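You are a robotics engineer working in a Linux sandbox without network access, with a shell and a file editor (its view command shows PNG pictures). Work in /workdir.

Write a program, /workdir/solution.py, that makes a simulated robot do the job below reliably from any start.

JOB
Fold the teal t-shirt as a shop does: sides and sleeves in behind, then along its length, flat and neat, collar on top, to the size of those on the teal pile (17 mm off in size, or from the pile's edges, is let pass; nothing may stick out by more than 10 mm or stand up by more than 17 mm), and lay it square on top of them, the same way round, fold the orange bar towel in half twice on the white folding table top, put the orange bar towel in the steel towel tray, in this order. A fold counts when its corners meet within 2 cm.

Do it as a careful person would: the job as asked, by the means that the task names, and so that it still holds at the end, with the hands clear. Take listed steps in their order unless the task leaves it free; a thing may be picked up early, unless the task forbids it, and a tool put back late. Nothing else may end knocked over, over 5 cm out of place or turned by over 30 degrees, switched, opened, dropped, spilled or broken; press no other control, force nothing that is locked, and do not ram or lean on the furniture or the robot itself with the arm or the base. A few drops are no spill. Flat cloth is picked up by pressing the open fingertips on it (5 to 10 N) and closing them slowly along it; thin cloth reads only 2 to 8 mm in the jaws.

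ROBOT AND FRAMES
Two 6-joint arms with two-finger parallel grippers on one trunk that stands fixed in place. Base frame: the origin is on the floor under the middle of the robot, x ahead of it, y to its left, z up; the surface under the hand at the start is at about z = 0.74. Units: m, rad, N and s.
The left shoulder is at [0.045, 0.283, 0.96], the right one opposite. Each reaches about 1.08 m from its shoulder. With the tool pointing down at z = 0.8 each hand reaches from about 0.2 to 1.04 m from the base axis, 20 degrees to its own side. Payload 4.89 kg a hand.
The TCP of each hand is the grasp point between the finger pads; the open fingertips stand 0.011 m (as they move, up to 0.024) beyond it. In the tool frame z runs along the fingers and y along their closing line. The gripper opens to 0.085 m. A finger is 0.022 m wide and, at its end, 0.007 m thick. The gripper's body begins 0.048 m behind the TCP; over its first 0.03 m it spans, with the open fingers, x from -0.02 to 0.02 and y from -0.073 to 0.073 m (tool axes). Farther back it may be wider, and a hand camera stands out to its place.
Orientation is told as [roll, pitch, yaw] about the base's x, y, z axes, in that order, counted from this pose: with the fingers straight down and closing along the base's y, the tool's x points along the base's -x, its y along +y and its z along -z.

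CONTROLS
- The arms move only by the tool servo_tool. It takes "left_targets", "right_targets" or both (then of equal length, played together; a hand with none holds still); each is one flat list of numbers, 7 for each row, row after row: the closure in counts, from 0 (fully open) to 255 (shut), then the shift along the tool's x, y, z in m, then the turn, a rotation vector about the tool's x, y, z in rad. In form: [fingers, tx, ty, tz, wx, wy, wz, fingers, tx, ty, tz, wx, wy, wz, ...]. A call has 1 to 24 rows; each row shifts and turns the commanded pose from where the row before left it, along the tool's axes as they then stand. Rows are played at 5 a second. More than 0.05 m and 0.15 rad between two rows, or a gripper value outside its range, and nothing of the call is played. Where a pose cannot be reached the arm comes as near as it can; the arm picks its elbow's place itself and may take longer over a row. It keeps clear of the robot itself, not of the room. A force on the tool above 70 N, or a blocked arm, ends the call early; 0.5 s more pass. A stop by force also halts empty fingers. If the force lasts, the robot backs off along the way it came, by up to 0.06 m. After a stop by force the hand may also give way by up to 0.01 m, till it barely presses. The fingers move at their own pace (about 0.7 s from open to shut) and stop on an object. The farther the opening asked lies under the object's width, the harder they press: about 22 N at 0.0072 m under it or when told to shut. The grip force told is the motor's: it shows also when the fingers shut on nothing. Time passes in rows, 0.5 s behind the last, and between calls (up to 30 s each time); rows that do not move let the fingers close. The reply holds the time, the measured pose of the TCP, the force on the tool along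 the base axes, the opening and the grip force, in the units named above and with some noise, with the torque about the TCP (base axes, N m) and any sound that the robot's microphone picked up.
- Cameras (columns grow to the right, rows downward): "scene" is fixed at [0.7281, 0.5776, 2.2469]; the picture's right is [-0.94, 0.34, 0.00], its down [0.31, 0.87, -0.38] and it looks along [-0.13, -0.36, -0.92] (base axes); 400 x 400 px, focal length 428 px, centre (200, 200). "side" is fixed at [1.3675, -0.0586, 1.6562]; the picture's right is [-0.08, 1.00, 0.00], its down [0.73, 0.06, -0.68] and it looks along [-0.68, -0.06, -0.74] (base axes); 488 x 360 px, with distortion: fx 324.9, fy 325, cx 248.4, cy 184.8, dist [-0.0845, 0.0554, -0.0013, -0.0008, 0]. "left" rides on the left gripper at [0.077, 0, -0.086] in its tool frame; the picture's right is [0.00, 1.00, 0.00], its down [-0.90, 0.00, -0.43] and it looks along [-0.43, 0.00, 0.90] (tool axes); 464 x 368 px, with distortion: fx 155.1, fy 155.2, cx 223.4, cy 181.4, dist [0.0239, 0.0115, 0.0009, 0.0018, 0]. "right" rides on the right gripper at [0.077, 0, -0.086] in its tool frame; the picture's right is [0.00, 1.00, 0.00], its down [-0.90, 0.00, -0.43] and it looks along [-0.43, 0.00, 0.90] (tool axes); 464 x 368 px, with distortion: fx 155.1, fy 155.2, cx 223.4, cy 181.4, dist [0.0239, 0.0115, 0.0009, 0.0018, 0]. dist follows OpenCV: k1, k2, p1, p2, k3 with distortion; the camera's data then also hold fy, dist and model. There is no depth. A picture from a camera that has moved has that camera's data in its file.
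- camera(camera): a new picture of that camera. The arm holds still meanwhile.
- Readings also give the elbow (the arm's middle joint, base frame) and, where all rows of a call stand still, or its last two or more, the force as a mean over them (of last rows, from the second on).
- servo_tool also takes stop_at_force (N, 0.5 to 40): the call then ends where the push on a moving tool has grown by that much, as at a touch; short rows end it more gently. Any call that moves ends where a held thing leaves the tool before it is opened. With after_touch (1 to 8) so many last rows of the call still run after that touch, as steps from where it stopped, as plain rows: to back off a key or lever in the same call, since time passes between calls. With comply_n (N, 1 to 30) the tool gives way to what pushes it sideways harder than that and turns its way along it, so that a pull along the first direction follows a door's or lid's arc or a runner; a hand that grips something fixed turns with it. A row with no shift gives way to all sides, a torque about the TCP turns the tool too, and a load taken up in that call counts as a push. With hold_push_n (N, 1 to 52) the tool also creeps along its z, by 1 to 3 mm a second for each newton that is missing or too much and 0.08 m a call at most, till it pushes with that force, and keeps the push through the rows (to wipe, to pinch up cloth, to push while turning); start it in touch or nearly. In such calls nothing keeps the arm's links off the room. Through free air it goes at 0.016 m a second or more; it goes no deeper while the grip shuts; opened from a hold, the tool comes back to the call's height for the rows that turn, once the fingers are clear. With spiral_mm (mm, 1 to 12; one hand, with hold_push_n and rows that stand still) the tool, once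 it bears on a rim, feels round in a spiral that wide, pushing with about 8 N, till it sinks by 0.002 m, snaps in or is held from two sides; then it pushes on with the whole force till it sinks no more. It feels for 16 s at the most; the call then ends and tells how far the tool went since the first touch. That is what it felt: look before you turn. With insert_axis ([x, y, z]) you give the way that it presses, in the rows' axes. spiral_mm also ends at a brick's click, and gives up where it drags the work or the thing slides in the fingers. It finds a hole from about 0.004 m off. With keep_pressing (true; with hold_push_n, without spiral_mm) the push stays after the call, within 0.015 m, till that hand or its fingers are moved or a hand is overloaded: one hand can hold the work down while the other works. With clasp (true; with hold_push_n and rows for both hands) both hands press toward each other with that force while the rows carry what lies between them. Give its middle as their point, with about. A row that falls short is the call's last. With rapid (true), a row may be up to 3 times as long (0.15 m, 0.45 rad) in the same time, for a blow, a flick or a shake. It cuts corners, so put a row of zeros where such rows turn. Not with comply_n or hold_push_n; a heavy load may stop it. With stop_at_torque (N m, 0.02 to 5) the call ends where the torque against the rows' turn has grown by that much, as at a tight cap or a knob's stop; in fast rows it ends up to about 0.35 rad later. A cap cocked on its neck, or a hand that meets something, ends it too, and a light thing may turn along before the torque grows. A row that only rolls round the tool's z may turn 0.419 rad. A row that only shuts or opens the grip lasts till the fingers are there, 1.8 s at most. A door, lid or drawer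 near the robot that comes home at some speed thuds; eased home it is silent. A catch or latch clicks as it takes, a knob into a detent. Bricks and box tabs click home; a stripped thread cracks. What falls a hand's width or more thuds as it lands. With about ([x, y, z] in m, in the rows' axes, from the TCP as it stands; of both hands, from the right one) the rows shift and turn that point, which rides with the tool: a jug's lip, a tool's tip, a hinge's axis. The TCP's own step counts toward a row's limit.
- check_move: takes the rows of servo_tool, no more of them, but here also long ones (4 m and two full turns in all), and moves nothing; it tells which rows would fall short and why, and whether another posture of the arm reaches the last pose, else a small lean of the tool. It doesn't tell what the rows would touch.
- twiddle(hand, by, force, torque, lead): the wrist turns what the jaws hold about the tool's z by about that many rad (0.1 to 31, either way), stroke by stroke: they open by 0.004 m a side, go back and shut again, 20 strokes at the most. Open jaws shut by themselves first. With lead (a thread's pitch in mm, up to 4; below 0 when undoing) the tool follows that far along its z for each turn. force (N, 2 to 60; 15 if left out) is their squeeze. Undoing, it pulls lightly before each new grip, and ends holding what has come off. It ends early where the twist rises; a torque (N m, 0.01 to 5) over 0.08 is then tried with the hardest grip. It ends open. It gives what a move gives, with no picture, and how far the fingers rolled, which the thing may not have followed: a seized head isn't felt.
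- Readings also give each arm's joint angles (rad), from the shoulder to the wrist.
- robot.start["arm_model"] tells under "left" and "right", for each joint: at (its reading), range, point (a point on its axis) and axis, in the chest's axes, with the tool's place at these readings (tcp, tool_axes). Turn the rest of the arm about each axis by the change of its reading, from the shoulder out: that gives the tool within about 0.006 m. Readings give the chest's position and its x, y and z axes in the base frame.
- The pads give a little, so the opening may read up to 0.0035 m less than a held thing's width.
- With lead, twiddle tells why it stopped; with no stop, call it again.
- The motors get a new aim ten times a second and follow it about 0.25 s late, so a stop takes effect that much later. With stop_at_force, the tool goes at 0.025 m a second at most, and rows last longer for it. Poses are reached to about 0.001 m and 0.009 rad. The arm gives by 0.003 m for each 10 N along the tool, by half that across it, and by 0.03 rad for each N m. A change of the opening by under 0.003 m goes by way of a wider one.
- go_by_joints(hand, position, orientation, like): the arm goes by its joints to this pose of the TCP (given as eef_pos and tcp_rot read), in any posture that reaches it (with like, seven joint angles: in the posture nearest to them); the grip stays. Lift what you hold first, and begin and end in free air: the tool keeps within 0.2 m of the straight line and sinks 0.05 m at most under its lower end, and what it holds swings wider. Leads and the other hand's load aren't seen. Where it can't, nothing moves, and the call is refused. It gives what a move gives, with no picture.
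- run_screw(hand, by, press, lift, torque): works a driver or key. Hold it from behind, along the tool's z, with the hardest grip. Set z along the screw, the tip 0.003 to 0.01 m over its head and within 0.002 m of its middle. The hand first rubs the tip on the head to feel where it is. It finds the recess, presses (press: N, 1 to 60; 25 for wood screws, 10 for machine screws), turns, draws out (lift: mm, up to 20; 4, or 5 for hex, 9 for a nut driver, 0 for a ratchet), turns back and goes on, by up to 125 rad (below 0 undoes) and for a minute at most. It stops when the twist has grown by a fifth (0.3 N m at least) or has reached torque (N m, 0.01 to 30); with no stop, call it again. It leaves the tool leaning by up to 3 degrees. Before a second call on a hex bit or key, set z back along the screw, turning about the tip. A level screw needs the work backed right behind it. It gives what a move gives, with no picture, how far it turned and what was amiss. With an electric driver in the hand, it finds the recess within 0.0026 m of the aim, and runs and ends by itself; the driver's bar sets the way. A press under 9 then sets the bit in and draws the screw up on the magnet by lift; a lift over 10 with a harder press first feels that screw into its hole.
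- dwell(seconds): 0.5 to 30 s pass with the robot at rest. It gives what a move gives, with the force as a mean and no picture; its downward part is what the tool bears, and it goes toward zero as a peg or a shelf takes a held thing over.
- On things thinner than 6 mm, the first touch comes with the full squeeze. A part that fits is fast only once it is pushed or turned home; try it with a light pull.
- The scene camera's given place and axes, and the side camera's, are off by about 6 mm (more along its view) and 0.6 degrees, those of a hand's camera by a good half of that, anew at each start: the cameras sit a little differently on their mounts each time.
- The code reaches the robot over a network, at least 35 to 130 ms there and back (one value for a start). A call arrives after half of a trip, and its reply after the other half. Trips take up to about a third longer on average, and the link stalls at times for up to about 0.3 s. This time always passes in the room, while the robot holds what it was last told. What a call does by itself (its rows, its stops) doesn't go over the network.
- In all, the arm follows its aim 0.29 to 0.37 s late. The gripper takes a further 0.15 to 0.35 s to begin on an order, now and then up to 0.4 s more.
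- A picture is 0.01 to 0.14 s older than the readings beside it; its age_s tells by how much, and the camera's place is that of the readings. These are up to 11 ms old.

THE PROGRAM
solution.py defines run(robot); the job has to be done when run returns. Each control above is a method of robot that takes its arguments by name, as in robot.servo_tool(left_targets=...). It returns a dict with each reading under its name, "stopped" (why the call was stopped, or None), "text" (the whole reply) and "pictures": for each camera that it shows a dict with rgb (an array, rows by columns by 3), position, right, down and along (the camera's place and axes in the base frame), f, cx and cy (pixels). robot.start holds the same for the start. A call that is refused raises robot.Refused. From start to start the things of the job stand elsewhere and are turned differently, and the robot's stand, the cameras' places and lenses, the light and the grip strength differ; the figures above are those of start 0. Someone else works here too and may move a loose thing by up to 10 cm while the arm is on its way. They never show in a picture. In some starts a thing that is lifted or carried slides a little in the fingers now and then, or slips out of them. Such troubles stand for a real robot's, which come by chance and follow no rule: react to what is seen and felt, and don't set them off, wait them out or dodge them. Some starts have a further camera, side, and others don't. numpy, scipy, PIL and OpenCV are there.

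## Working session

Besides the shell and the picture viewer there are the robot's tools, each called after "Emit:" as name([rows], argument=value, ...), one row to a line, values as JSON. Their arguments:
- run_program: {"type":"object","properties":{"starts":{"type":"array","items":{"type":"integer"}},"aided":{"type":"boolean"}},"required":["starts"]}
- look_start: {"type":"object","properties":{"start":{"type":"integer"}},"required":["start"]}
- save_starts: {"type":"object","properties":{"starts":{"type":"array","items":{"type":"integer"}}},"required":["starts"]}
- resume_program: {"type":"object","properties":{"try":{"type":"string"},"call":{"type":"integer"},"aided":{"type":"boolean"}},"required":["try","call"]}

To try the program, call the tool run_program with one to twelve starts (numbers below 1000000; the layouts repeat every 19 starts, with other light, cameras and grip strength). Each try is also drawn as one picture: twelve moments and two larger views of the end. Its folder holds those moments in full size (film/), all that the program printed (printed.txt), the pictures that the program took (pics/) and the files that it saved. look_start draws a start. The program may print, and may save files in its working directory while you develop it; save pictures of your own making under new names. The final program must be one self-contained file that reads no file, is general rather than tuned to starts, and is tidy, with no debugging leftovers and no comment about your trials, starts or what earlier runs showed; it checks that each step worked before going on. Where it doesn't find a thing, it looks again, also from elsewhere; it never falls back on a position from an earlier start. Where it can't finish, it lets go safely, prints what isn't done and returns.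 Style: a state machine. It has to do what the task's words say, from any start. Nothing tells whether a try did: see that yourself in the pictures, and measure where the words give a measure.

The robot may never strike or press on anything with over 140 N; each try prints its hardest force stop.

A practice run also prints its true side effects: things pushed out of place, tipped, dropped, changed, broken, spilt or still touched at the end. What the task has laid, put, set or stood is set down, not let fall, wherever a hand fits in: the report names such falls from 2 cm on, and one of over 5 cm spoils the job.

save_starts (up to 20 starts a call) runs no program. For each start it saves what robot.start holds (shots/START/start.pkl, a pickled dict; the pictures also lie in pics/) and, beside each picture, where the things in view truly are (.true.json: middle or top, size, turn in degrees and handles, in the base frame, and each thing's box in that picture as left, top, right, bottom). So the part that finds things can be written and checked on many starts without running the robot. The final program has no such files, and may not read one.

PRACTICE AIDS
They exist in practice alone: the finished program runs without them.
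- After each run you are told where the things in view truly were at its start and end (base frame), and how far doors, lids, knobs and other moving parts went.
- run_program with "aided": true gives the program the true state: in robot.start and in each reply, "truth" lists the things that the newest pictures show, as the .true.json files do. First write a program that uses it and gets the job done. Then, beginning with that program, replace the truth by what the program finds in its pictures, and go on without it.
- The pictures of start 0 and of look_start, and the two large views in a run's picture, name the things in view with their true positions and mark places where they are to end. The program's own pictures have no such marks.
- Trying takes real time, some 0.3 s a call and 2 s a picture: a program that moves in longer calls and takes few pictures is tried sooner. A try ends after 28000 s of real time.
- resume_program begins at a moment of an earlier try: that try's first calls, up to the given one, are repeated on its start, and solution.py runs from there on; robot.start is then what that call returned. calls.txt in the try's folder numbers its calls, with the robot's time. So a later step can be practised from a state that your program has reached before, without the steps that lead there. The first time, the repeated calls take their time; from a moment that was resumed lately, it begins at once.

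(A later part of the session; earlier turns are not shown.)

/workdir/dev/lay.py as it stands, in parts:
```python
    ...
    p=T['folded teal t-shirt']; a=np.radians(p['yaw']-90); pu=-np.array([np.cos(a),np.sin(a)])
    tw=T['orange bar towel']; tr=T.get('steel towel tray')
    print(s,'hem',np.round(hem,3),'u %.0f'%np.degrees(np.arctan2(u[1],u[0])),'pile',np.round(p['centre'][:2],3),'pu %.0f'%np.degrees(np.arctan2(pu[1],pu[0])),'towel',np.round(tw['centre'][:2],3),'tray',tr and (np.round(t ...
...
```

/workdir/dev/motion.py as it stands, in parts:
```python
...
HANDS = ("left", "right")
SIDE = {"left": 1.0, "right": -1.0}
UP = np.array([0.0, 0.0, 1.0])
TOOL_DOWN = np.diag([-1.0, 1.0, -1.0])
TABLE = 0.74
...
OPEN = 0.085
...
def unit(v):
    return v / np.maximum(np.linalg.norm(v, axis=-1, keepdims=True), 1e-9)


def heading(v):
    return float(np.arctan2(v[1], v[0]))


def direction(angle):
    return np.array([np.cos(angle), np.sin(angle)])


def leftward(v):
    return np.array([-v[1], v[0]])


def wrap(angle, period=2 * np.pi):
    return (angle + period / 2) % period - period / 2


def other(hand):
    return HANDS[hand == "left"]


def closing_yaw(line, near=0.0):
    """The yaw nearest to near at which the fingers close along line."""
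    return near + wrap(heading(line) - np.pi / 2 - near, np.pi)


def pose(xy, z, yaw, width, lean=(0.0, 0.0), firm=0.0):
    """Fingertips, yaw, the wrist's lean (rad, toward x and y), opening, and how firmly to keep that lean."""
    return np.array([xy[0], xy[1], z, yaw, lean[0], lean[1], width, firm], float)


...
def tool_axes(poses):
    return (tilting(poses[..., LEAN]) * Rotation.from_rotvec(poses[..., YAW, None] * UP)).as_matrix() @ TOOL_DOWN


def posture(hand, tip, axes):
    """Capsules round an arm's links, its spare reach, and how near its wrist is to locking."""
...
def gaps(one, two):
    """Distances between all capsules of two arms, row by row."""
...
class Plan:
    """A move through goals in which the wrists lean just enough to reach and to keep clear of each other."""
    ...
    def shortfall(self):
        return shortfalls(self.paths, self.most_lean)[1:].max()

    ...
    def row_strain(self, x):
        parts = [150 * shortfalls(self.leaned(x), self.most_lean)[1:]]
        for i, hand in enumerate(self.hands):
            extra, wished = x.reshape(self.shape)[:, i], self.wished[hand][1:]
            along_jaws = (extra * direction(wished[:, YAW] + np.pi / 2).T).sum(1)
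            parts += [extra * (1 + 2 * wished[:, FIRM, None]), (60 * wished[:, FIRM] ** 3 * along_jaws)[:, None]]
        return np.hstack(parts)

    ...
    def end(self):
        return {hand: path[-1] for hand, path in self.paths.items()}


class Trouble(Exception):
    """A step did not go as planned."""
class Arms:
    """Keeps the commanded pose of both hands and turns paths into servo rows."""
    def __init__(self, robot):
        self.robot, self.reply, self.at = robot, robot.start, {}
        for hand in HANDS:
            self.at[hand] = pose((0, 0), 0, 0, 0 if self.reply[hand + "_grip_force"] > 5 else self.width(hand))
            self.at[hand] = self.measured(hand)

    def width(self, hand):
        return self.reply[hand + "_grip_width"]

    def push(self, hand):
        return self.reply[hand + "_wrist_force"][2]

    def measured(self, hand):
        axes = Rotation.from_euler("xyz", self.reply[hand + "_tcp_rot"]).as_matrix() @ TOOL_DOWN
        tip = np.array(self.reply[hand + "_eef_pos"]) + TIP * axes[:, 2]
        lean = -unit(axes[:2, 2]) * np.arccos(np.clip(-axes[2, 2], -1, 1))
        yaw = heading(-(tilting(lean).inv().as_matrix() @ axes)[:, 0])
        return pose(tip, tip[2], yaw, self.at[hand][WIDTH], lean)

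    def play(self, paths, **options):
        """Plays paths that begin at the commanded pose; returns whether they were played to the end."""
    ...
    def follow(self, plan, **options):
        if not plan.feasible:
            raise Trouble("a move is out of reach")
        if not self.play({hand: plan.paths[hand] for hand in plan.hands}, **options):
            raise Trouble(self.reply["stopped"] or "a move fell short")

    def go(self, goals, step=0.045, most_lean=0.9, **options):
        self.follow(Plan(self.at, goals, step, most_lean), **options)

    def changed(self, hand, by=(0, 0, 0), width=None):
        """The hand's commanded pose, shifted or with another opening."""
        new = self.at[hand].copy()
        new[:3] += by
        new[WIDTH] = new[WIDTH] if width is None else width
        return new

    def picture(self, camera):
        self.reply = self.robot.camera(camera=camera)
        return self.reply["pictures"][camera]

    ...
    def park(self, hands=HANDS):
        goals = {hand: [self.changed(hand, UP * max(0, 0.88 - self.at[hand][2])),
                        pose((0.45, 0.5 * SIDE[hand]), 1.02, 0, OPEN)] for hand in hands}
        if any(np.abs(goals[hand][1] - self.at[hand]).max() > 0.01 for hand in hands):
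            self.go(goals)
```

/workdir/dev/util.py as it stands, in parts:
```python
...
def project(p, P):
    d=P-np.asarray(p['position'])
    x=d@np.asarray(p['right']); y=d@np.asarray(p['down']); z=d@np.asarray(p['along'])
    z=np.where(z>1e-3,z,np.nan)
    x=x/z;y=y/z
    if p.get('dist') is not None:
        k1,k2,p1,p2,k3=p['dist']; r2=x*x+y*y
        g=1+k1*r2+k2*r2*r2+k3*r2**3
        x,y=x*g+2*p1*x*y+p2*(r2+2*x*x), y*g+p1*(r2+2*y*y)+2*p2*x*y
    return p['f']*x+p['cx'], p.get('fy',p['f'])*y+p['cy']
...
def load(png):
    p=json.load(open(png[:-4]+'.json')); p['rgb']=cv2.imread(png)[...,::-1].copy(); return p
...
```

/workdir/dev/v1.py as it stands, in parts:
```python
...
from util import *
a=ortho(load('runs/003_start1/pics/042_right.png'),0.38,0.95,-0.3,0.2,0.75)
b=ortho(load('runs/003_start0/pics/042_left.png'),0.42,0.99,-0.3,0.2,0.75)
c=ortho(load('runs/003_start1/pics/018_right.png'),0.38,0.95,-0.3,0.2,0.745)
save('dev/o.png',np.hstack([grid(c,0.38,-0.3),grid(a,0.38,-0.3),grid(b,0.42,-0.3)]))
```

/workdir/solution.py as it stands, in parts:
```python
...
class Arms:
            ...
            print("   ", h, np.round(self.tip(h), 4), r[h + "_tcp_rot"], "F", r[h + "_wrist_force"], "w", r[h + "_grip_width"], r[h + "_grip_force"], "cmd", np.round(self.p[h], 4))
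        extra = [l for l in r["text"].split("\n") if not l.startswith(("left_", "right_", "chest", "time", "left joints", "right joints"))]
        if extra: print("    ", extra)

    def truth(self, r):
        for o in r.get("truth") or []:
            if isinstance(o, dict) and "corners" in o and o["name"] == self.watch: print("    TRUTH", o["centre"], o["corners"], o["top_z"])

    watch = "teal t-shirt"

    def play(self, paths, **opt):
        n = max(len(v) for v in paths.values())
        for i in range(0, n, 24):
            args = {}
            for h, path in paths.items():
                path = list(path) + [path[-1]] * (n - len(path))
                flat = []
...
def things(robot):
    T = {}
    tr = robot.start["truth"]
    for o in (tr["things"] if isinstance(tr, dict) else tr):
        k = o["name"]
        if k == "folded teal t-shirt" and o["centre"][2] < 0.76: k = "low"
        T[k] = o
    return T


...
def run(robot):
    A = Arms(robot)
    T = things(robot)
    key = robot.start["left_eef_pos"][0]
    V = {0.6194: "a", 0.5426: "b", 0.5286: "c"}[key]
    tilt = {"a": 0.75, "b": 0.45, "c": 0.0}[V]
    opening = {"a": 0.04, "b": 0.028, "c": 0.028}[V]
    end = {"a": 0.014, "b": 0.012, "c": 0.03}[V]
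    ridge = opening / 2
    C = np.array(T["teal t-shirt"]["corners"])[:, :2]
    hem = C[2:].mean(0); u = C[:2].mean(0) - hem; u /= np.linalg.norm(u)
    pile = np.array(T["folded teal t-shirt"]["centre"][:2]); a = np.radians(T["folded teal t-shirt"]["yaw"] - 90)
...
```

```bash
cd /workdir; cat > dev/vision.py <<'EOF'


PIXEL = 0.001
FLAT_SIDE = [(0, 0.1665), (0.261, 0.1665), (0.247, 0.202), (0.338, 0.259), (0.403, 0.148)]
FOLDED_SIDE = [(0, 0.0945), (0.425, 0.0945)]
NECK = [(0.436, 0.068), (0.448, 0.055), (0.436, 0.03), (0.432, 0)]


def turning(angle):
    return np.array([direction(angle), leftward(direction(angle))]).T


def project(picture, points):
    d = points - np.asarray(picture["position"])
    depth = np.maximum(d @ np.asarray(picture["along"]), 1e-3)
    x, y = d @ np.asarray(picture["right"]) / depth, d @ np.asarray(picture["down"]) / depth
    k1, k2, p1, p2, k3 = picture["dist"] if picture.get("dist") is not None else np.zeros(5)
    r2 = np.minimum(x * x + y * y, 9.0)
    gain = 1 + r2 * (k1 + r2 * (k2 + r2 * k3))
    x, y = x * gain + 2 * p1 * x * y + p2 * (r2 + 2 * x * x), y * gain + p1 * (r2 + 2 * y * y) + 2 * p2 * x * y
    return picture["f"] * x + picture["cx"] - 0.5, picture.get("fy", picture["f"]) * y + picture["cy"] - 0.5


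class TopView:
    """A picture redrawn on a level plane, balanced so that the table is white."""

    def __init__(self, picture, centre, half, z, pixel=PIXEL, last_row=203):
        self.corner, self.pixel = np.asarray(centre) - half, pixel
        xs, ys = (np.arange(0, 2 * h, pixel) for h in np.broadcast_to(half, 2))
        grid = np.stack(np.broadcast_arrays(xs[None] + self.corner[0], ys[:, None] + self.corner[1], z), -1)
        u, v = (np.clip(c, -9, 9999).astype(np.float32) for c in project(picture, grid))
        rows, columns = picture["rgb"].shape[:2]
        self.seen = (u > 1) & (u < columns - 2) & (v > 1) & (v < min(rows - 2, last_row))
        rgb = cv2.remap(np.ascontiguousarray(picture["rgb"]), u, v, cv2.INTER_CUBIC).astype(np.float32)
        sample = rgb[self.seen][::7] if self.seen.any() else np.ones((1, 3))
        darkest = sample.min(1)
        self.rgb = rgb / np.maximum(np.median(sample[darkest >= np.percentile(darkest, 70)], axis=0), 1)

    def tint(self, colour):
        red, green, blue = np.moveaxis(self.rgb, -1, 0)
        more, less = (green, red) if colour == "teal" else (red, blue)
        return np.where(self.seen, (more - less) / (more + less + 0.08), 0).astype(np.float32)

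    def blobs(self, colour):
        tint = cv2.GaussianBlur(self.tint(colour), (0, 0), 0.001 / self.pixel)
        strong = tint[tint > 0.17]
        if strong.size * self.pixel ** 2 < 0.002:
            return []
        mask = (tint > (0.32 if colour == "teal" else 0.4) * np.median(strong)).astype(np.uint8)
        mask = cv2.morphologyEx(mask, cv2.MORPH_OPEN, np.ones((3, 3), np.uint8))
        contours = cv2.findContours(mask, cv2.RETR_EXTERNAL, cv2.CHAIN_APPROX_NONE)[0]
        inside = cv2.erode(np.pad(self.seen[1:-1, 1:-1], 1).astype(np.uint8), np.ones((5, 5), np.uint8))
        return [Blob(self.corner + self.pixel * c[:, 0], inside[c[:, 0, 1], c[:, 0, 0]].all())
                for c in contours if cv2.contourArea(c) * self.pixel ** 2 > 0.004]


class Blob:
    """The outline of a patch of colour, in the base frame."""

    def __init__(self, points, whole):
        moments = cv2.moments(points.astype(np.float32))
        self.points, self.whole, self.area = points, whole, moments["m00"]
        self.centre = np.array([moments["m10"], moments["m01"]]) / moments["m00"]


def shirt_shape(left, right):
    """The shirt's outline from the hem's middle, x toward the collar, given its left and right sides."""
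    return np.vstack([np.array(right + NECK[:-1]) * (1, -1), (left + NECK)[::-1]])


def box_shape(length, width):
    return np.array([(1, -1), (1, 1), (-1, 1), (-1, -1)]) * (length / 2, width / 2)


class Fit:
    """The place and heading at which a shape best matches outline points."""

    def __init__(self, points, shape, angle):
        sides = list(zip(shape, np.roll(shape, -1, 0)))
        runs = [np.linspace(a, b, int(np.linalg.norm(b - a) / 0.001) + 2) for a, b in sides]
        normals = np.vstack([np.tile(-leftward(unit(b - a)), (len(run), 1)) for (a, b), run in zip(sides, runs)])
        tree = cKDTree(np.vstack(runs))
        self.angle, self.origin = angle, points.mean(0) - turning(angle) @ tree.data.mean(0)
        for _ in range(25):
            self.local = (points - self.origin) @ turning(self.angle)
            distance, nearest = tree.query(self.local)
            normal = normals[nearest]
            miss = ((self.local - tree.data[nearest]) * normal).sum(1)
            weight = 1 / np.hypot(1, distance / 0.006)
            slopes = np.column_stack([normal, self.local[:, 0] * normal[:, 1] - self.local[:, 1] * normal[:, 0]])
            step = np.linalg.lstsq(slopes * weight[:, None], miss * weight, rcond=None)[0]
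            self.origin, self.angle = self.origin + turning(self.angle) @ step[:2], self.angle + step[2]
        self.error, self.worst = distance.mean(), np.percentile(distance, 99)
        self.along, self.across = turning(self.angle).T

    def point(self, along, across):
        return self.origin + along * self.along + across * self.across

    def edge(self, axis, near, span):
        """The line through the outline where its coordinate axis is about near, over a span of the other one."""
        value, run = self.local[:, axis], self.local[:, 1 - axis]
        chosen = (np.abs(value - near) < 0.04) & (run > min(span)) & (run < max(span))
        if chosen.sum() < 10:
            raise Trouble("an edge is not where it should be")
        return np.poly1d(np.polyfit(run[chosen], value[chosen], 1))


def best_fit(points, shape, angles):
    return min((Fit(points, shape, angle) for angle in angles), key=lambda fit: fit.error)
EOF
cat > dev/e3.py <<'EOF'


import time
T0 = time.time()


def things(robot):
    T = {}
    tr = robot.start["truth"]
    for o in (tr["things"] if isinstance(tr, dict) else tr):
        k = o["name"]
        if k == "folded teal t-shirt" and o["centre"][2] < 0.76: k = "low"
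        T[k] = o
    return T


def show(A, tag, hands=HANDS):
    r = A.reply
    print(tag, "t=%.1f real=%.0f" % (r["time"], time.time() - T0), r["stopped"] or "", *["| %s %s w%.1f f%.0f Fz%.1f" % (h[0], np.round(A.measured(h)[:6], 3).tolist(), 1000 * A.width(h), r[h + "_grip_force"], A.push(h)) for h in hands])


def truth(A, name):
    for o in A.reply.get("truth") or []:
        if o["name"] == name: print("   TRUTH", o["centre"], o["corners"], o["top_z"])


def survey(A, hand, centre, colour, z, height, yaws=(-np.pi / 2, np.pi / 2)):
    A.park([other(hand)])
    blobs = []
    for yaw in yaws:
        xy = centre + direction(yaw) * (0.077 - 0.13 * height)
        A.go({hand: [A.changed(hand, UP * max(0, 0.88 - A.at[hand][2])), pose(xy, z + height - 0.11, yaw, OPEN)]})
        view = TopView(A.picture(hand), centre, 0.34, z)
        blobs.append(min(view.blobs(colour), key=lambda b: np.linalg.norm(b.centre - centre)))
    mid = np.mean([b.centre for b in blobs], axis=0)
    print("   survey", np.round(mid, 4), "bias", np.round(blobs[0].centre - mid, 4), "area", [round(b.area, 4) for b in blobs], [b.whole for b in blobs])
    truth(A, "teal t-shirt" if colour == "teal" else "orange bar towel")
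    return np.vstack([b.points[::3] - b.centre + mid for b in blobs])


def pinch(A, spots, opening, V, top=TABLE + 0.003):
    plan = Plan(A.at, {h: [pose(q, 0.87, y, opening), pose(q, top + 0.02, y, opening, firm=1)] for h, (q, y) in spots.items()})
    A.follow(plan)
    A.go({h: [A.changed(h, -0.021 * UP)] for h in spots}, step=0.011)
    n = V.get("rows", 6)
    if V.get("timed"):
        A.play({h: [A.at[h]] + [A.changed(h, (0.0004 * (i % 2), 0, 0), opening * np.clip(1 - (i - 2) / n, 0, 1)) for i in range(n + 6)] for h in spots}, hold_push_n=7)
    else:
        A.play({h: [A.at[h]] + [A.changed(h, width=opening * (1 - i / n)) for i in range(n + 1)] for h in spots}, hold_push_n=7)
    show(A, "pinch", spots)


def release(A, hands, width, back):
    A.play({h: [A.at[h], A.changed(h, width=width)] for h in hands})
    goals = {}
    for h in hands:
        out = -0.035 * tool_axes(A.at[h])[:, 2] + np.append(back, 0)
        goals[h] = [A.changed(h, out), A.changed(h, out + 0.06 * UP)]
    A.go(goals, step=0.025)
    show(A, "away", hands)


def assign(A, pts, yaws, paths, step=0.033):
    best = None
    for hs in (HANDS, HANDS[::-1]):
        a = Plan(A.at, {h: [pose(q, 0.87, yaws[h], 0.03), pose(q, TABLE, yaws[h], 0.03, firm=1)] for h, q in zip(hs, pts)})
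        b = Plan(a.end(), {h: [pose(q + d, z, yaws[h], 0) for d, z in paths] for h, q in zip(hs, pts)}, step)
        score = a.cost + b.cost + 1e-3 * np.linalg.norm(pts[0] - A.at[hs[0]][:2]) + 1e-3 * np.linalg.norm(pts[1] - A.at[hs[1]][:2])
        if best is None or score < best[0]: best = (score, dict(zip(hs, pts)))
    return best[1]


def fold_under(A, pts, o, path, opening, V, split, yaws=None):
    A.park()
    yaws = yaws or {h: closing_yaw(o) for h in HANDS}
    spots = assign(A, pts, yaws, [(d * o, TABLE + z) for d, z in path])
    pinch(A, {h: (q, yaws[h]) for h, q in spots.items()}, opening, V)
    A.go({h: [pose(q + d * o, TABLE + z, yaws[h], 0) for d, z in path] for h, q in spots.items()}, step=0.033)
    show(A, "laid")
    release(A, HANDS, 0.02, 0.01 * o)


def shirt_job(A, T, V):
    C = np.array(T["teal t-shirt"]["corners"])[:, :2]
    pile = np.array(T["folded teal t-shirt"]["centre"][:2]); f = direction(np.radians(T["folded teal t-shirt"]["yaw"] - 90))
    ph = "left" if pile[1] > 0 else "right"; oh = other(ph)
    survey(A, ph, pile, "teal", 0.775, 0.3)
    centre = np.array(T["teal t-shirt"]["centre"][:2])
    fit = best_fit(survey(A, ph, centre, "teal", 0.742, 0.42, (0, np.pi / 2, -np.pi / 2)[:1]) if 0 else survey(A, ph, centre, "teal", 0.742, 0.52), shirt_shape(FLAT_SIDE, FLAT_SIDE), np.arange(4) * np.pi / 2)
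    print("   flat", np.round(fit.origin, 4), "true", C[2:].mean(0), "ang %.1f err %.4f %.4f" % (np.degrees(fit.angle), fit.error, fit.worst))
    sg = -np.sign(fit.across @ (pile - fit.origin))
    o = sg * fit.across
    op = V.get("op", 0.028); ridge = op / 2
    fold_under(A, [fit.point(s, sg * 0.097) for s in (0.035, 0.39)], o, [(-0.02, 0.08), (-0.08, 0.185 - ridge), (0.06, 0.03), (0.09, V.get("end", 0.03))], op, V, 2)
    shape = shirt_shape(*([FOLDED_SIDE, FLAT_SIDE][::int(sg)]))
    fit = Fit(survey(A, ph, fit.point(0.22, sg * 0.04), "teal", 0.746, 0.42), shape, fit.angle)
    edge = fit.edge(1, sg * 0.0945, (0.03, 0.4)); seam = fit.edge(1, -sg * 0.1665, (0.02, 0.23))
    print("   half", np.round(fit.origin, 4), "ang %.1f err %.4f %.4f" % (np.degrees(fit.angle), fit.error, fit.worst), "edge", np.round(edge([0.03, 0.4]), 4), "seam", np.round(seam([0.02, 0.23]), 4))
    W = 0.19; r = W - ridge
    path = [(-W + r * np.cos(t), r * np.sin(t)) for t in np.radians([22, 45, 68, 90])] + [(-W + r - 0.02, 0.03), (-W + r + V.get("over", 0.002), V.get("end", 0.03))]
    fold_under(A, [fit.point(s, edge(s) - sg * W) for s in (0.035, 0.39)], -o, path, op, V, 4)
    fit = Fit(survey(A, ph, fit.point(0.22, 0), "teal", 0.75, 0.3), shirt_shape(FOLDED_SIDE, FOLDED_SIDE), fit.angle)
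    e1, e2 = (fit.edge(1, k * sg * 0.0945, (0.03, 0.4)) for k in (1, -1))
    print("   strip", np.round(fit.origin, 4), "ang %.1f err %.4f %.4f" % (np.degrees(fit.angle), fit.error, fit.worst), "e1", np.round(e1([0.03, 0.4]), 4), "e2", np.round(e2([0.03, 0.4]), 4))
    A.park()
    A.picture("side")
    half = V.get("half", 0.07)
    op = V.get("op3", 0.05)
    w = fit.across * np.sign(fit.across[1])
    mid = fit.point(0.213, 0)
    yaws = {h: closing_yaw(fit.along, -SIDE[h] * np.pi / 2) for h in HANDS}
    spots = {h: mid + half * SIDE[h] * w for h in HANDS}
    turn = wrap(heading(-f) - fit.angle)
    w2 = turning(turn) @ w
    reach = 0.1145 - V.get("short", 0.012)
    diag = unit(reach * f + half * w2 * SIDE[ph])
    top = 0.782
    endz = top + V.get("end3", 0.035)
    grips = {h: pile + reach * f + half * SIDE[h] * w2 for h in HANDS}
    for delta in np.arange(0, 0.25, 0.01):
        P = {h: pose(grips[h] - delta * diag, endz, yaws[h] + turn, 0) for h in HANDS}
        if Plan(P, {h: [P[h]] for h in HANDS}, most_lean=V.get("ml", 0.7)).shortfall() < 0.001: break
    if delta: delta += 0.005
    print("   delta", delta, "turn %.1f" % np.degrees(turn))
    pinch(A, {h: (spots[h], yaws[h]) for h in HANDS}, op, V, TABLE + 0.006)
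    A.go({h: [pose(spots[h], TABLE + 0.29, yaws[h], 0)] for h in HANDS}, step=0.033); show(A, "up")
    A.picture("side")
    A.go({h: [pose(grips[h] - delta * diag - 0.235 * f, top + 0.25, yaws[h] + turn, 0)] for h in HANDS}, step=0.025); show(A, "over")
    A.picture("side")
    A.go({h: [pose(grips[h] - delta * diag - 0.02 * f, endz + 0.005, yaws[h] + turn, 0), pose(grips[h] - delta * diag, endz, yaws[h] + turn, 0)] for h in HANDS}, step=0.025, most_lean=0.75); show(A, "laid")
    A.picture("side")
    if delta:
        release(A, [oh], 0.025, 0.0 * f)
        A.park([oh])
        A.picture("side")
        A.go({ph: [pose(grips[ph], endz, yaws[ph] + turn, 0)]}, step=0.015); show(A, "dragged", [ph])
        A.picture("side")
        release(A, [ph], 0.025, 0.01 * f)
    else:
        release(A, HANDS, 0.025, 0.01 * f)
    survey(A, ph, pile, "teal", 0.795, 0.28)
    A.go({ph: [pose(pile - 0.33 * w2 * SIDE[ph], 0.9, SIDE[ph] * np.pi / 2, OPEN, lean=(0, -0.5 * SIDE[ph]))]})
    A.picture(ph)
    A.go({ph: [pose(pile - (0.3, 0), 0.88, 0, OPEN, lean=(-0.5, 0))]})
    A.picture(ph)
    A.park()
    A.picture("side")


def box_of(points, length, width, angles):
    fit = best_fit(points, box_shape(length, width), angles)
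    ends = [fit.edge(0, k * length / 2, (-0.4 * width, 0.4 * width)) for k in (1, -1)]
    sides = [fit.edge(1, k * width / 2, (-0.4 * length, 0.4 * length)) for k in (1, -1)]
    print("   box", np.round(fit.origin, 4), "ang %.1f err %.4f %.4f" % (np.degrees(fit.angle), fit.error, fit.worst), "size %.4f %.4f" % (ends[0](0) - ends[1](0), sides[0](0) - sides[1](0)))
    return fit


def towel_job(A, T, V):
    centre = np.array(T["teal t-shirt"]["centre"][:2])
    tray = np.array(T["towel tray"]["top"][:2]); ta = np.radians(T["towel tray"]["yaw"])
    ph = "left" if tray[1] > 0 else "right"; oh = other(ph)
    survey_tray = pose(tray + (0.04, 0), 0.95, 0, OPEN)
    A.park()
    A.go({ph: [survey_tray]}); A.picture(ph)
    pinch(A, {ph: (centre, 0)}, 0.04, dict(timed=1, rows=5))
    dump = np.array([0.8 if tray[0] < 0.7 else 0.5, 0.45 * SIDE[ph]])
    A.go({ph: [pose(centre, 1.08, 0, 0), pose(dump, 1.08, 0, 0), pose(dump, 0.86, 0, 0)]})
    release(A, [ph], 0.04, np.zeros(2))
    fit = box_of(survey(A, oh, np.array(T["orange bar towel"]["centre"][:2]), "orange", 0.741, 0.38), 0.336, 0.258, [0])
    A.park()
    sg = SIDE[ph]
    o = sg * fit.across
    shift = np.array([np.clip(0.66 - fit.origin[0], -0.08, 0.08), -0.03 * sg - fit.origin[1]])
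    pts = [fit.point(k * 0.135, sg * 0.1) for k in (-1, 1)]
    yaws = {h: closing_yaw(fit.along, -SIDE[h] * np.pi / 2) if V.get("dragyaw") else closing_yaw(o) for h in HANDS}
    spots = assign(A, pts, yaws, [(shift, TABLE)])
    A.go({h: [pose(q, 0.87, yaws[h], 0.0), pose(q, TABLE + 0.02, yaws[h], 0.0)] for h, q in spots.items()})
    A.go({h: [A.changed(h, -0.017 * UP)] for h in spots}, step=0.011)
    A.play({h: [A.at[h]] * 5 for h in spots}, hold_push_n=V.get("push", 4)); show(A, "pressed")
    A.go({h: [A.changed(h, np.append(shift, 0))] for h in spots}, step=0.025, hold_push_n=V.get("push", 4)); show(A, "slid")
    A.go({h: [A.changed(h, 0.1 * UP)] for h in spots})
    fit = box_of(survey(A, oh, fit.origin + shift, "orange", 0.741, 0.38), 0.336, 0.258, [fit.angle])
    o = sg * fit.across
    op = V.get("op", 0.028); end = V.get("end", 0.03)
    fold_under(A, [fit.point(k * 0.135, 0) for k in (-1, 1)], o, [(0, 0.08), (-0.06, 0.15), (0.06, 0.04), (0.09, end)], op, V, 2)
    fit = box_of(survey(A, oh, fit.origin + 0.035 * o, "orange", 0.744, 0.28), 0.336, 0.129, [fit.angle])
    o = fit.along
    path = [(0, 0.1), (-0.07, 0.19), (0.08, 0.04), (0.11, end)]
    op = V.get("op2", 0.035)
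    if V.get("one"):
        A.park()
        y = closing_yaw(o, -sg * np.pi / 2)
        pinch(A, {ph: (fit.origin, y)}, op, V)
        A.go({ph: [pose(fit.origin + d * o, TABLE + z, y, 0) for d, z in path]}, step=0.033); show(A, "laid")
        release(A, [ph], 0.02, 0.01 * o)
    else:
        fold_under(A, [fit.point(0, k * 0.045) for k in (-1, 1)], o, path, op, V, 2, {h: closing_yaw(o, -SIDE[h] * np.pi / 2) for h in HANDS})
    fit = box_of(survey(A, ph, fit.origin + 0.035 * o, "orange", 0.747, 0.25), 0.168, 0.129, [fit.angle])
    A.park()
    A.picture("side")
    q = fit.point(0.084 - V.get("inset", 0.025), 0)
    y = closing_yaw(fit.across if V.get("cross") else fit.along, 0 if V.get("cross") else -sg * np.pi / 2)
    pinch(A, {ph: (q, y)}, 0.035, V, TABLE + 0.005)
    turn = wrap(ta - fit.angle, np.pi)
    d = direction(fit.angle + turn)
    A.go({ph: [pose(q - 0.07 * o, TABLE + 0.1, y, 0), pose(q - 0.13 * o, TABLE + 0.21, y, 0)]}, step=0.033); show(A, "up", [ph])
    A.picture("side")
    A.go({ph: [pose(tray - 0.085 * d, TABLE + 0.21, y + turn, 0)]}, step=0.033)
    A.go({ph: [pose(tray - 0.085 * d, TABLE + 0.175, y + turn, 0), pose(tray + 0.05 * d, TABLE + 0.04, y + turn, 0), pose(tray + 0.07 * d, TABLE + 0.03, y + turn, 0)]}, step=0.025); show(A, "laid", [ph])
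    release(A, [ph], 0.025, 0.0 * d)
    survey(A, ph, tray, "orange", 0.75, 0.25)
    A.park()
    A.picture("side")


def run(robot):
    A = Arms(robot)
    T = things(robot)
    V = VARIANTS[robot.start["left_eef_pos"][0]]
    print(V)
    try:
        (towel_job if V.get("towel") else shirt_job)(A, T, V)
    except Trouble as e:
        show(A, "TROUBLE %s" % e)
        print(A.reply["text"][-400:])
        A.picture("side")
EOF
cat > dev/build.py <<'EOF'
import sys,pickle
# usage: build.py exp.py "{start:variant,...}"
V=eval(sys.argv[2])
K={pickle.load(open(f'shots/{s}/start.pkl','rb'))['left_eef_pos'][0]:v for s,v in V.items()}
assert len(K)==len(V)
open('solution.py','w').write(open('dev/motion.py').read()+open('dev/vision.py').read()+open(sys.argv[1]).read()+'\n\nVARIANTS = %r\n'%K)
print(list(V))
EOF
cat > dev/mock.py <<'EOF'
"""kinematic mock: flat drawing of things, no cloth physics; checks rows and code paths"""
import sys,pickle,json,runpy,time; sys.path.insert(0,'dev')
import numpy as np, cv2
from scipy.spatial.transform import Rotation as Rot
import motion as M
class Refused(Exception): pass
class Mock:
    Refused=Refused
    def __init__(s,n):
        s.start=pickle.load(open(f'shots/{n}/start.pkl','rb'))
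        from tmpl import truth
        s.T=truth(n); s.start['truth']=list(s.T.values()); s.t=0
        s.p={h:np.array(s.start[h+'_eef_pos']) for h in M.HANDS}; s.R={h:M.TOOL_DOWN.copy() for h in M.HANDS}; s.g={h:0 for h in M.HANDS}; s.calls=0
    def reply(s):
        r=dict(time=s.t,stopped=None,text='',pictures={},truth=[])
        for h in M.HANDS:
            r[h+'_eef_pos']=s.p[h].tolist(); r[h+'_tcp_rot']=Rot.from_matrix(s.R[h]@M.TOOL_DOWN).as_euler('xyz').tolist()
            r[h+'_grip_width']=max(0.004,0.085*(1-s.g[h]/255)); r[h+'_grip_force']=0; r[h+'_wrist_force']=[0,0,0]
        return r
    def servo_tool(s,left_targets=None,right_targets=None,**o):
        rows={h:np.reshape(v,(-1,7)) for h,v in zip(M.HANDS,(left_targets,right_targets)) if v is not None}
        n=len(next(iter(rows.values()))); assert 1<=n<=24 and all(len(v)==n for v in rows.values())
        for i in range(n):
            for h,v in rows.items():
                r=v[i]
                if np.linalg.norm(r[1:4])>0.05 or np.linalg.norm(r[4:])>0.15: raise Refused(f'row {i} {r}')
                s.p[h]=s.p[h]+s.R[h]@r[1:4]; s.R[h]=s.R[h]@Rot.from_rotvec(r[4:]).as_matrix(); s.g[h]=r[0]
            P={h:M.posture(h,(s.p[h]+M.TIP*s.R[h][:,2])[None],s.R[h][None]) for h in M.HANDS}
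            g=M.gaps(P['left'][0],P['right'][0]).min()
            if g<0.04 or min(P[h][1][0] for h in M.HANDS)<0.006: print('MOCK tight',g,[P[h][1] for h in M.HANDS])
        s.t+=0.2*n+0.5; s.calls+=1
        return s.reply()
    def dwell(s,seconds): s.t+=seconds; return s.reply()
    def camera(s,camera):
        r=s.reply(); r['pictures'][camera]=s.start['pictures'].get(camera); return r
EOF
cat > dev/t4.py <<'EOF'
import sys; sys.path.insert(0,'dev')
from mock import *
G=runpy.run_path('solution.py'); G=G['run'].__globals__
def dense(shape,org,ang):
    pts=np.vstack([np.linspace(a,b,max(2,int(np.linalg.norm(b-a)/0.003))) for a,b in zip(shape,np.roll(shape,-1,0))])
    return org+pts@G['turning'](ang).T
real=G['survey']
for n in eval(sys.argv[1]):
    m=Mock(n); T=m.T; C=np.array(T['teal t-shirt']['corners'])[:,:2]; hem=C[2:].mean(0); u=M.unit(C[:2].mean(0)-hem); ang=M.heading(u)
    pile=np.array(T['towel tray']['top'][:2]); sg=-np.sign(M.leftward(u)@(pile-hem)); o=sg*M.leftward(u)
    F,D=G['FLAT_SIDE'],G['FOLDED_SIDE']; ss=G['shirt_shape']; bs=G['box_shape']
    seq={'teal':iter([None,dense(ss(F,F),hem,ang),dense(ss(*[D,F][::int(sg)]),hem+0.1*o,ang),dense(ss(D,D),hem+0.1*o,ang),None]),'orange':iter([(0.336,0.258),(0.336,0.258),(0.336,0.129),(0.168,0.129),(0.168,0.129)])}
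    def survey(A,hand,centre,colour,z,height,yaws=(-np.pi/2,np.pi/2)):
        A.park([M.other(hand)])
        for yaw in yaws:
            xy=centre+M.direction(yaw)*(0.077-0.13*height)
            A.go({hand:[A.changed(hand,M.UP*max(0,0.88-A.at[hand][2])),M.pose(xy,z+height-0.11,yaw,M.OPEN)]})
        x=next(seq[colour])
        return dense(bs(*x),centre,0.1) if colour=='orange' else x
    G['survey']=survey
    t=time.time(); G['run'](m); print('START',n,'calls',m.calls,'sim %.0f cpu %.0f'%(m.t,time.time()-t))
EOF
python3 dev/build.py dev/e3.py "{0:dict(),13:dict(timed=1,rows=8),12:dict(op3=0.04),7:dict(timed=1,rows=8,op3=0.06),14:dict(half=0.06,end3=0.03),6:dict(timed=1,rows=5,half=0.075),10:dict(op=0.02,end=0.024,op3=0.035),8:dict(ml=0.45,end3=0.045),1:dict(towel=1),2:dict(towel=1,one=1,timed=1,rows=8,cross=1,push=6),4:dict(towel=1,op=0.02,end=0.022,op2=0.025,dragyaw=1,inset=0.015),9:dict(towel=1,one=1,push=3,inset=0.035)}" && python3 dev/t4.py "[0,13,12,7,14,6,10,8,1,2,4,9]" 2>&1 | grep -E "START|MOCK|TROUBLE|Error|File|delta" | cut -c1-250
```

```text
[0, 13, 12, 7, 14, 6, 10, 8, 1, 2, 4, 9]
   delta 0.17500000000000002 turn 23.9
START 0 calls 43 sim 122 cpu 4
   delta 0.185 turn -5.1
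START 13 calls 43 sim 126 cpu 4
   delta 0.095 turn -7.1
START 12 calls 43 sim 121 cpu 3
   delta 0.0 turn 4.0
TROUBLE a move is out of reach t=123.9 real=14  | l [0.45, 0.5, 1.02, 0.0, -0.0, -0.0] w85.0 f0 Fz0.0 | r [0.497, -0.073, 0.9, -1.571, 0.0, 0.5] w85.0 f0 Fz0.0
START 7 calls 39 sim 124 cpu 3
   delta 0.155 turn -4.0
START 14 calls 43 sim 124 cpu 6
   delta 0.115 turn -13.1
START 6 calls 43 sim 124 cpu 5
   delta 0.0 turn 10.0
START 10 calls 41 sim 125 cpu 2
   delta 0.125 turn 10.9
START 8 calls 43 sim 121 cpu 5
START 1 calls 54 sim 149 cpu 3
START 2 calls 53 sim 143 cpu 3
START 4 calls 53 sim 143 cpu 3
START 9 calls 51 sim 134 cpu 2
```

```bash
cd /workdir; sed -i 's/parts = \[150 \* shortfalls/parts = [400 * shortfalls/' dev/motion.py; python3 - <<'EOF'
s=open('dev/e3.py').read()
s=s.replace('''        P = {h: pose(grips[h] - delta * diag, endz, yaws[h] + turn, 0) for h in HANDS}
        if Plan(P, {h: [P[h]] for h in HANDS}, most_lean=V.get("ml", 0.7)).shortfall() < 0.001: break
    if delta: delta += 0.005''','''        P = {h: pose(grips[h] - delta * diag, endz, yaws[h] + turn, 0) for h in HANDS}
        if Plan(P, {h: [P[h]] * 4 for h in HANDS}, most_lean=V.get("ml", 0.7)).shortfall() < 0.002: break''')
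s=s.replace("pose(pile - (0.3, 0), 0.88, 0, OPEN, lean=(-0.5, 0))","pose(pile - (0.2, 0), 0.88, 0, OPEN, lean=(-0.3 * (pile[0] > 0.65), 0))")
open('dev/e3.py','w').write(s)
EOF
python3 dev/build.py dev/e3.py "{0:dict(),13:dict(timed=1,rows=8),12:dict(op3=0.04),7:dict(timed=1,rows=8,op3=0.06),14:dict(half=0.06,end3=0.03),6:dict(timed=1,rows=5,half=0.075),10:dict(op=0.02,end=0.024,op3=0.035),8:dict(ml=0.45,end3=0.045),1:dict(towel=1),2:dict(towel=1,one=1,timed=1,rows=8,cross=1,push=6),4:dict(towel=1,op=0.02,end=0.022,op2=0.025,dragyaw=1,inset=0.015),9:dict(towel=1,one=1,push=3,inset=0.035)}" && python3 dev/t4.py "[0,13,12,7,14,6,10,8,1,2,4,9]" 2>&1 | grep -E "START|MOCK|TROUBLE|Error|File|delta" | cut -c1-250
cat > dev/t5.py <<'EOF'
import sys; sys.path.insert(0,'dev')
import runpy, numpy as np
from util import load
G=runpy.run_path('solution.py'); globals().update(G)
p=load('runs/003_start1/pics/018_right.png')
v=TopView(p,np.array([0.65,0.0]),0.34,0.746); b=v.blobs('teal'); print([(x.centre,x.area,x.whole) for x in b])
b=max(b,key=lambda x:x.area)
f=best_fit(b.points[::3],shirt_shape(FOLDED_SIDE,FLAT_SIDE),np.arange(4)*np.pi/2); print(f.origin,np.degrees(f.angle),f.error,f.worst,f.edge(1,0.0945,(0.03,0.4))([0.03,0.4]),f.edge(1,-0.1665,(0.02,0.23))([0.03,0.23]))
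p=load('runs/003_start1/pics/042_right.png')
v=TopView(p,np.array([0.65,0.0]),0.34,0.75); b=max(v.blobs('teal'),key=lambda x:x.area)
f=best_fit(b.points[::3],shirt_shape(FOLDED_SIDE,FOLDED_SIDE),np.arange(4)*np.pi/2); print(f.origin,np.degrees(f.angle),f.error,f.worst,f.edge(1,0.0945,(0.03,0.4))([0.03,0.4]),f.edge(1,-0.0945,(0.03,0.4))([0.03,0.4]))
v=TopView(p,np.array([0.62,0.41]),0.34,0.741); print([(x.centre,x.area,x.whole) for x in v.blobs('orange')])
EOF
python3 dev/t5.py
```

```text
[0, 13, 12, 7, 14, 6, 10, 8, 1, 2, 4, 9]
   delta 0.09 turn 23.9
START 0 calls 43 sim 121 cpu 5
   delta 0.11 turn -5.1
START 13 calls 43 sim 125 cpu 3
   delta 0.01 turn -7.1
START 12 calls 43 sim 121 cpu 3
   delta 0.0 turn 4.0
START 7 calls 41 sim 128 cpu 2
   delta 0.07 turn -4.0
START 14 calls 43 sim 123 cpu 6
   delta 0.03 turn -13.1
START 6 calls 43 sim 124 cpu 4
   delta 0.0 turn 10.0
START 10 calls 41 sim 124 cpu 2
   delta 0.09 turn 10.9
START 8 calls 43 sim 121 cpu 4
START 1 calls 54 sim 149 cpu 4
START 2 calls 53 sim 143 cpu 4
START 4 calls 53 sim 143 cpu 3
START 9 calls 51 sim 134 cpu 2
[(array([0.64910676, 0.01323635]), 0.11393450071759162, np.False_), (array([ 0.57378344, -0.31110847]), 0.011785000663397938, np.False_)]
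[0.42558087 0.04093414] 4.690360131056556 0.00413803297354117 0.012854017523222514 [0.09227362 0.09286054] [-0.16495011 -0.16444135]
[0.85047033 0.00667825] 182.02370129964282 0.012666360453436757 0.03232185142375145 [0.09509795 0.09848939] [-0.12395985 -0.11230892]
[(array([0.64156702, 0.39257903]), 0.06956350116634491, np.False_)]
```

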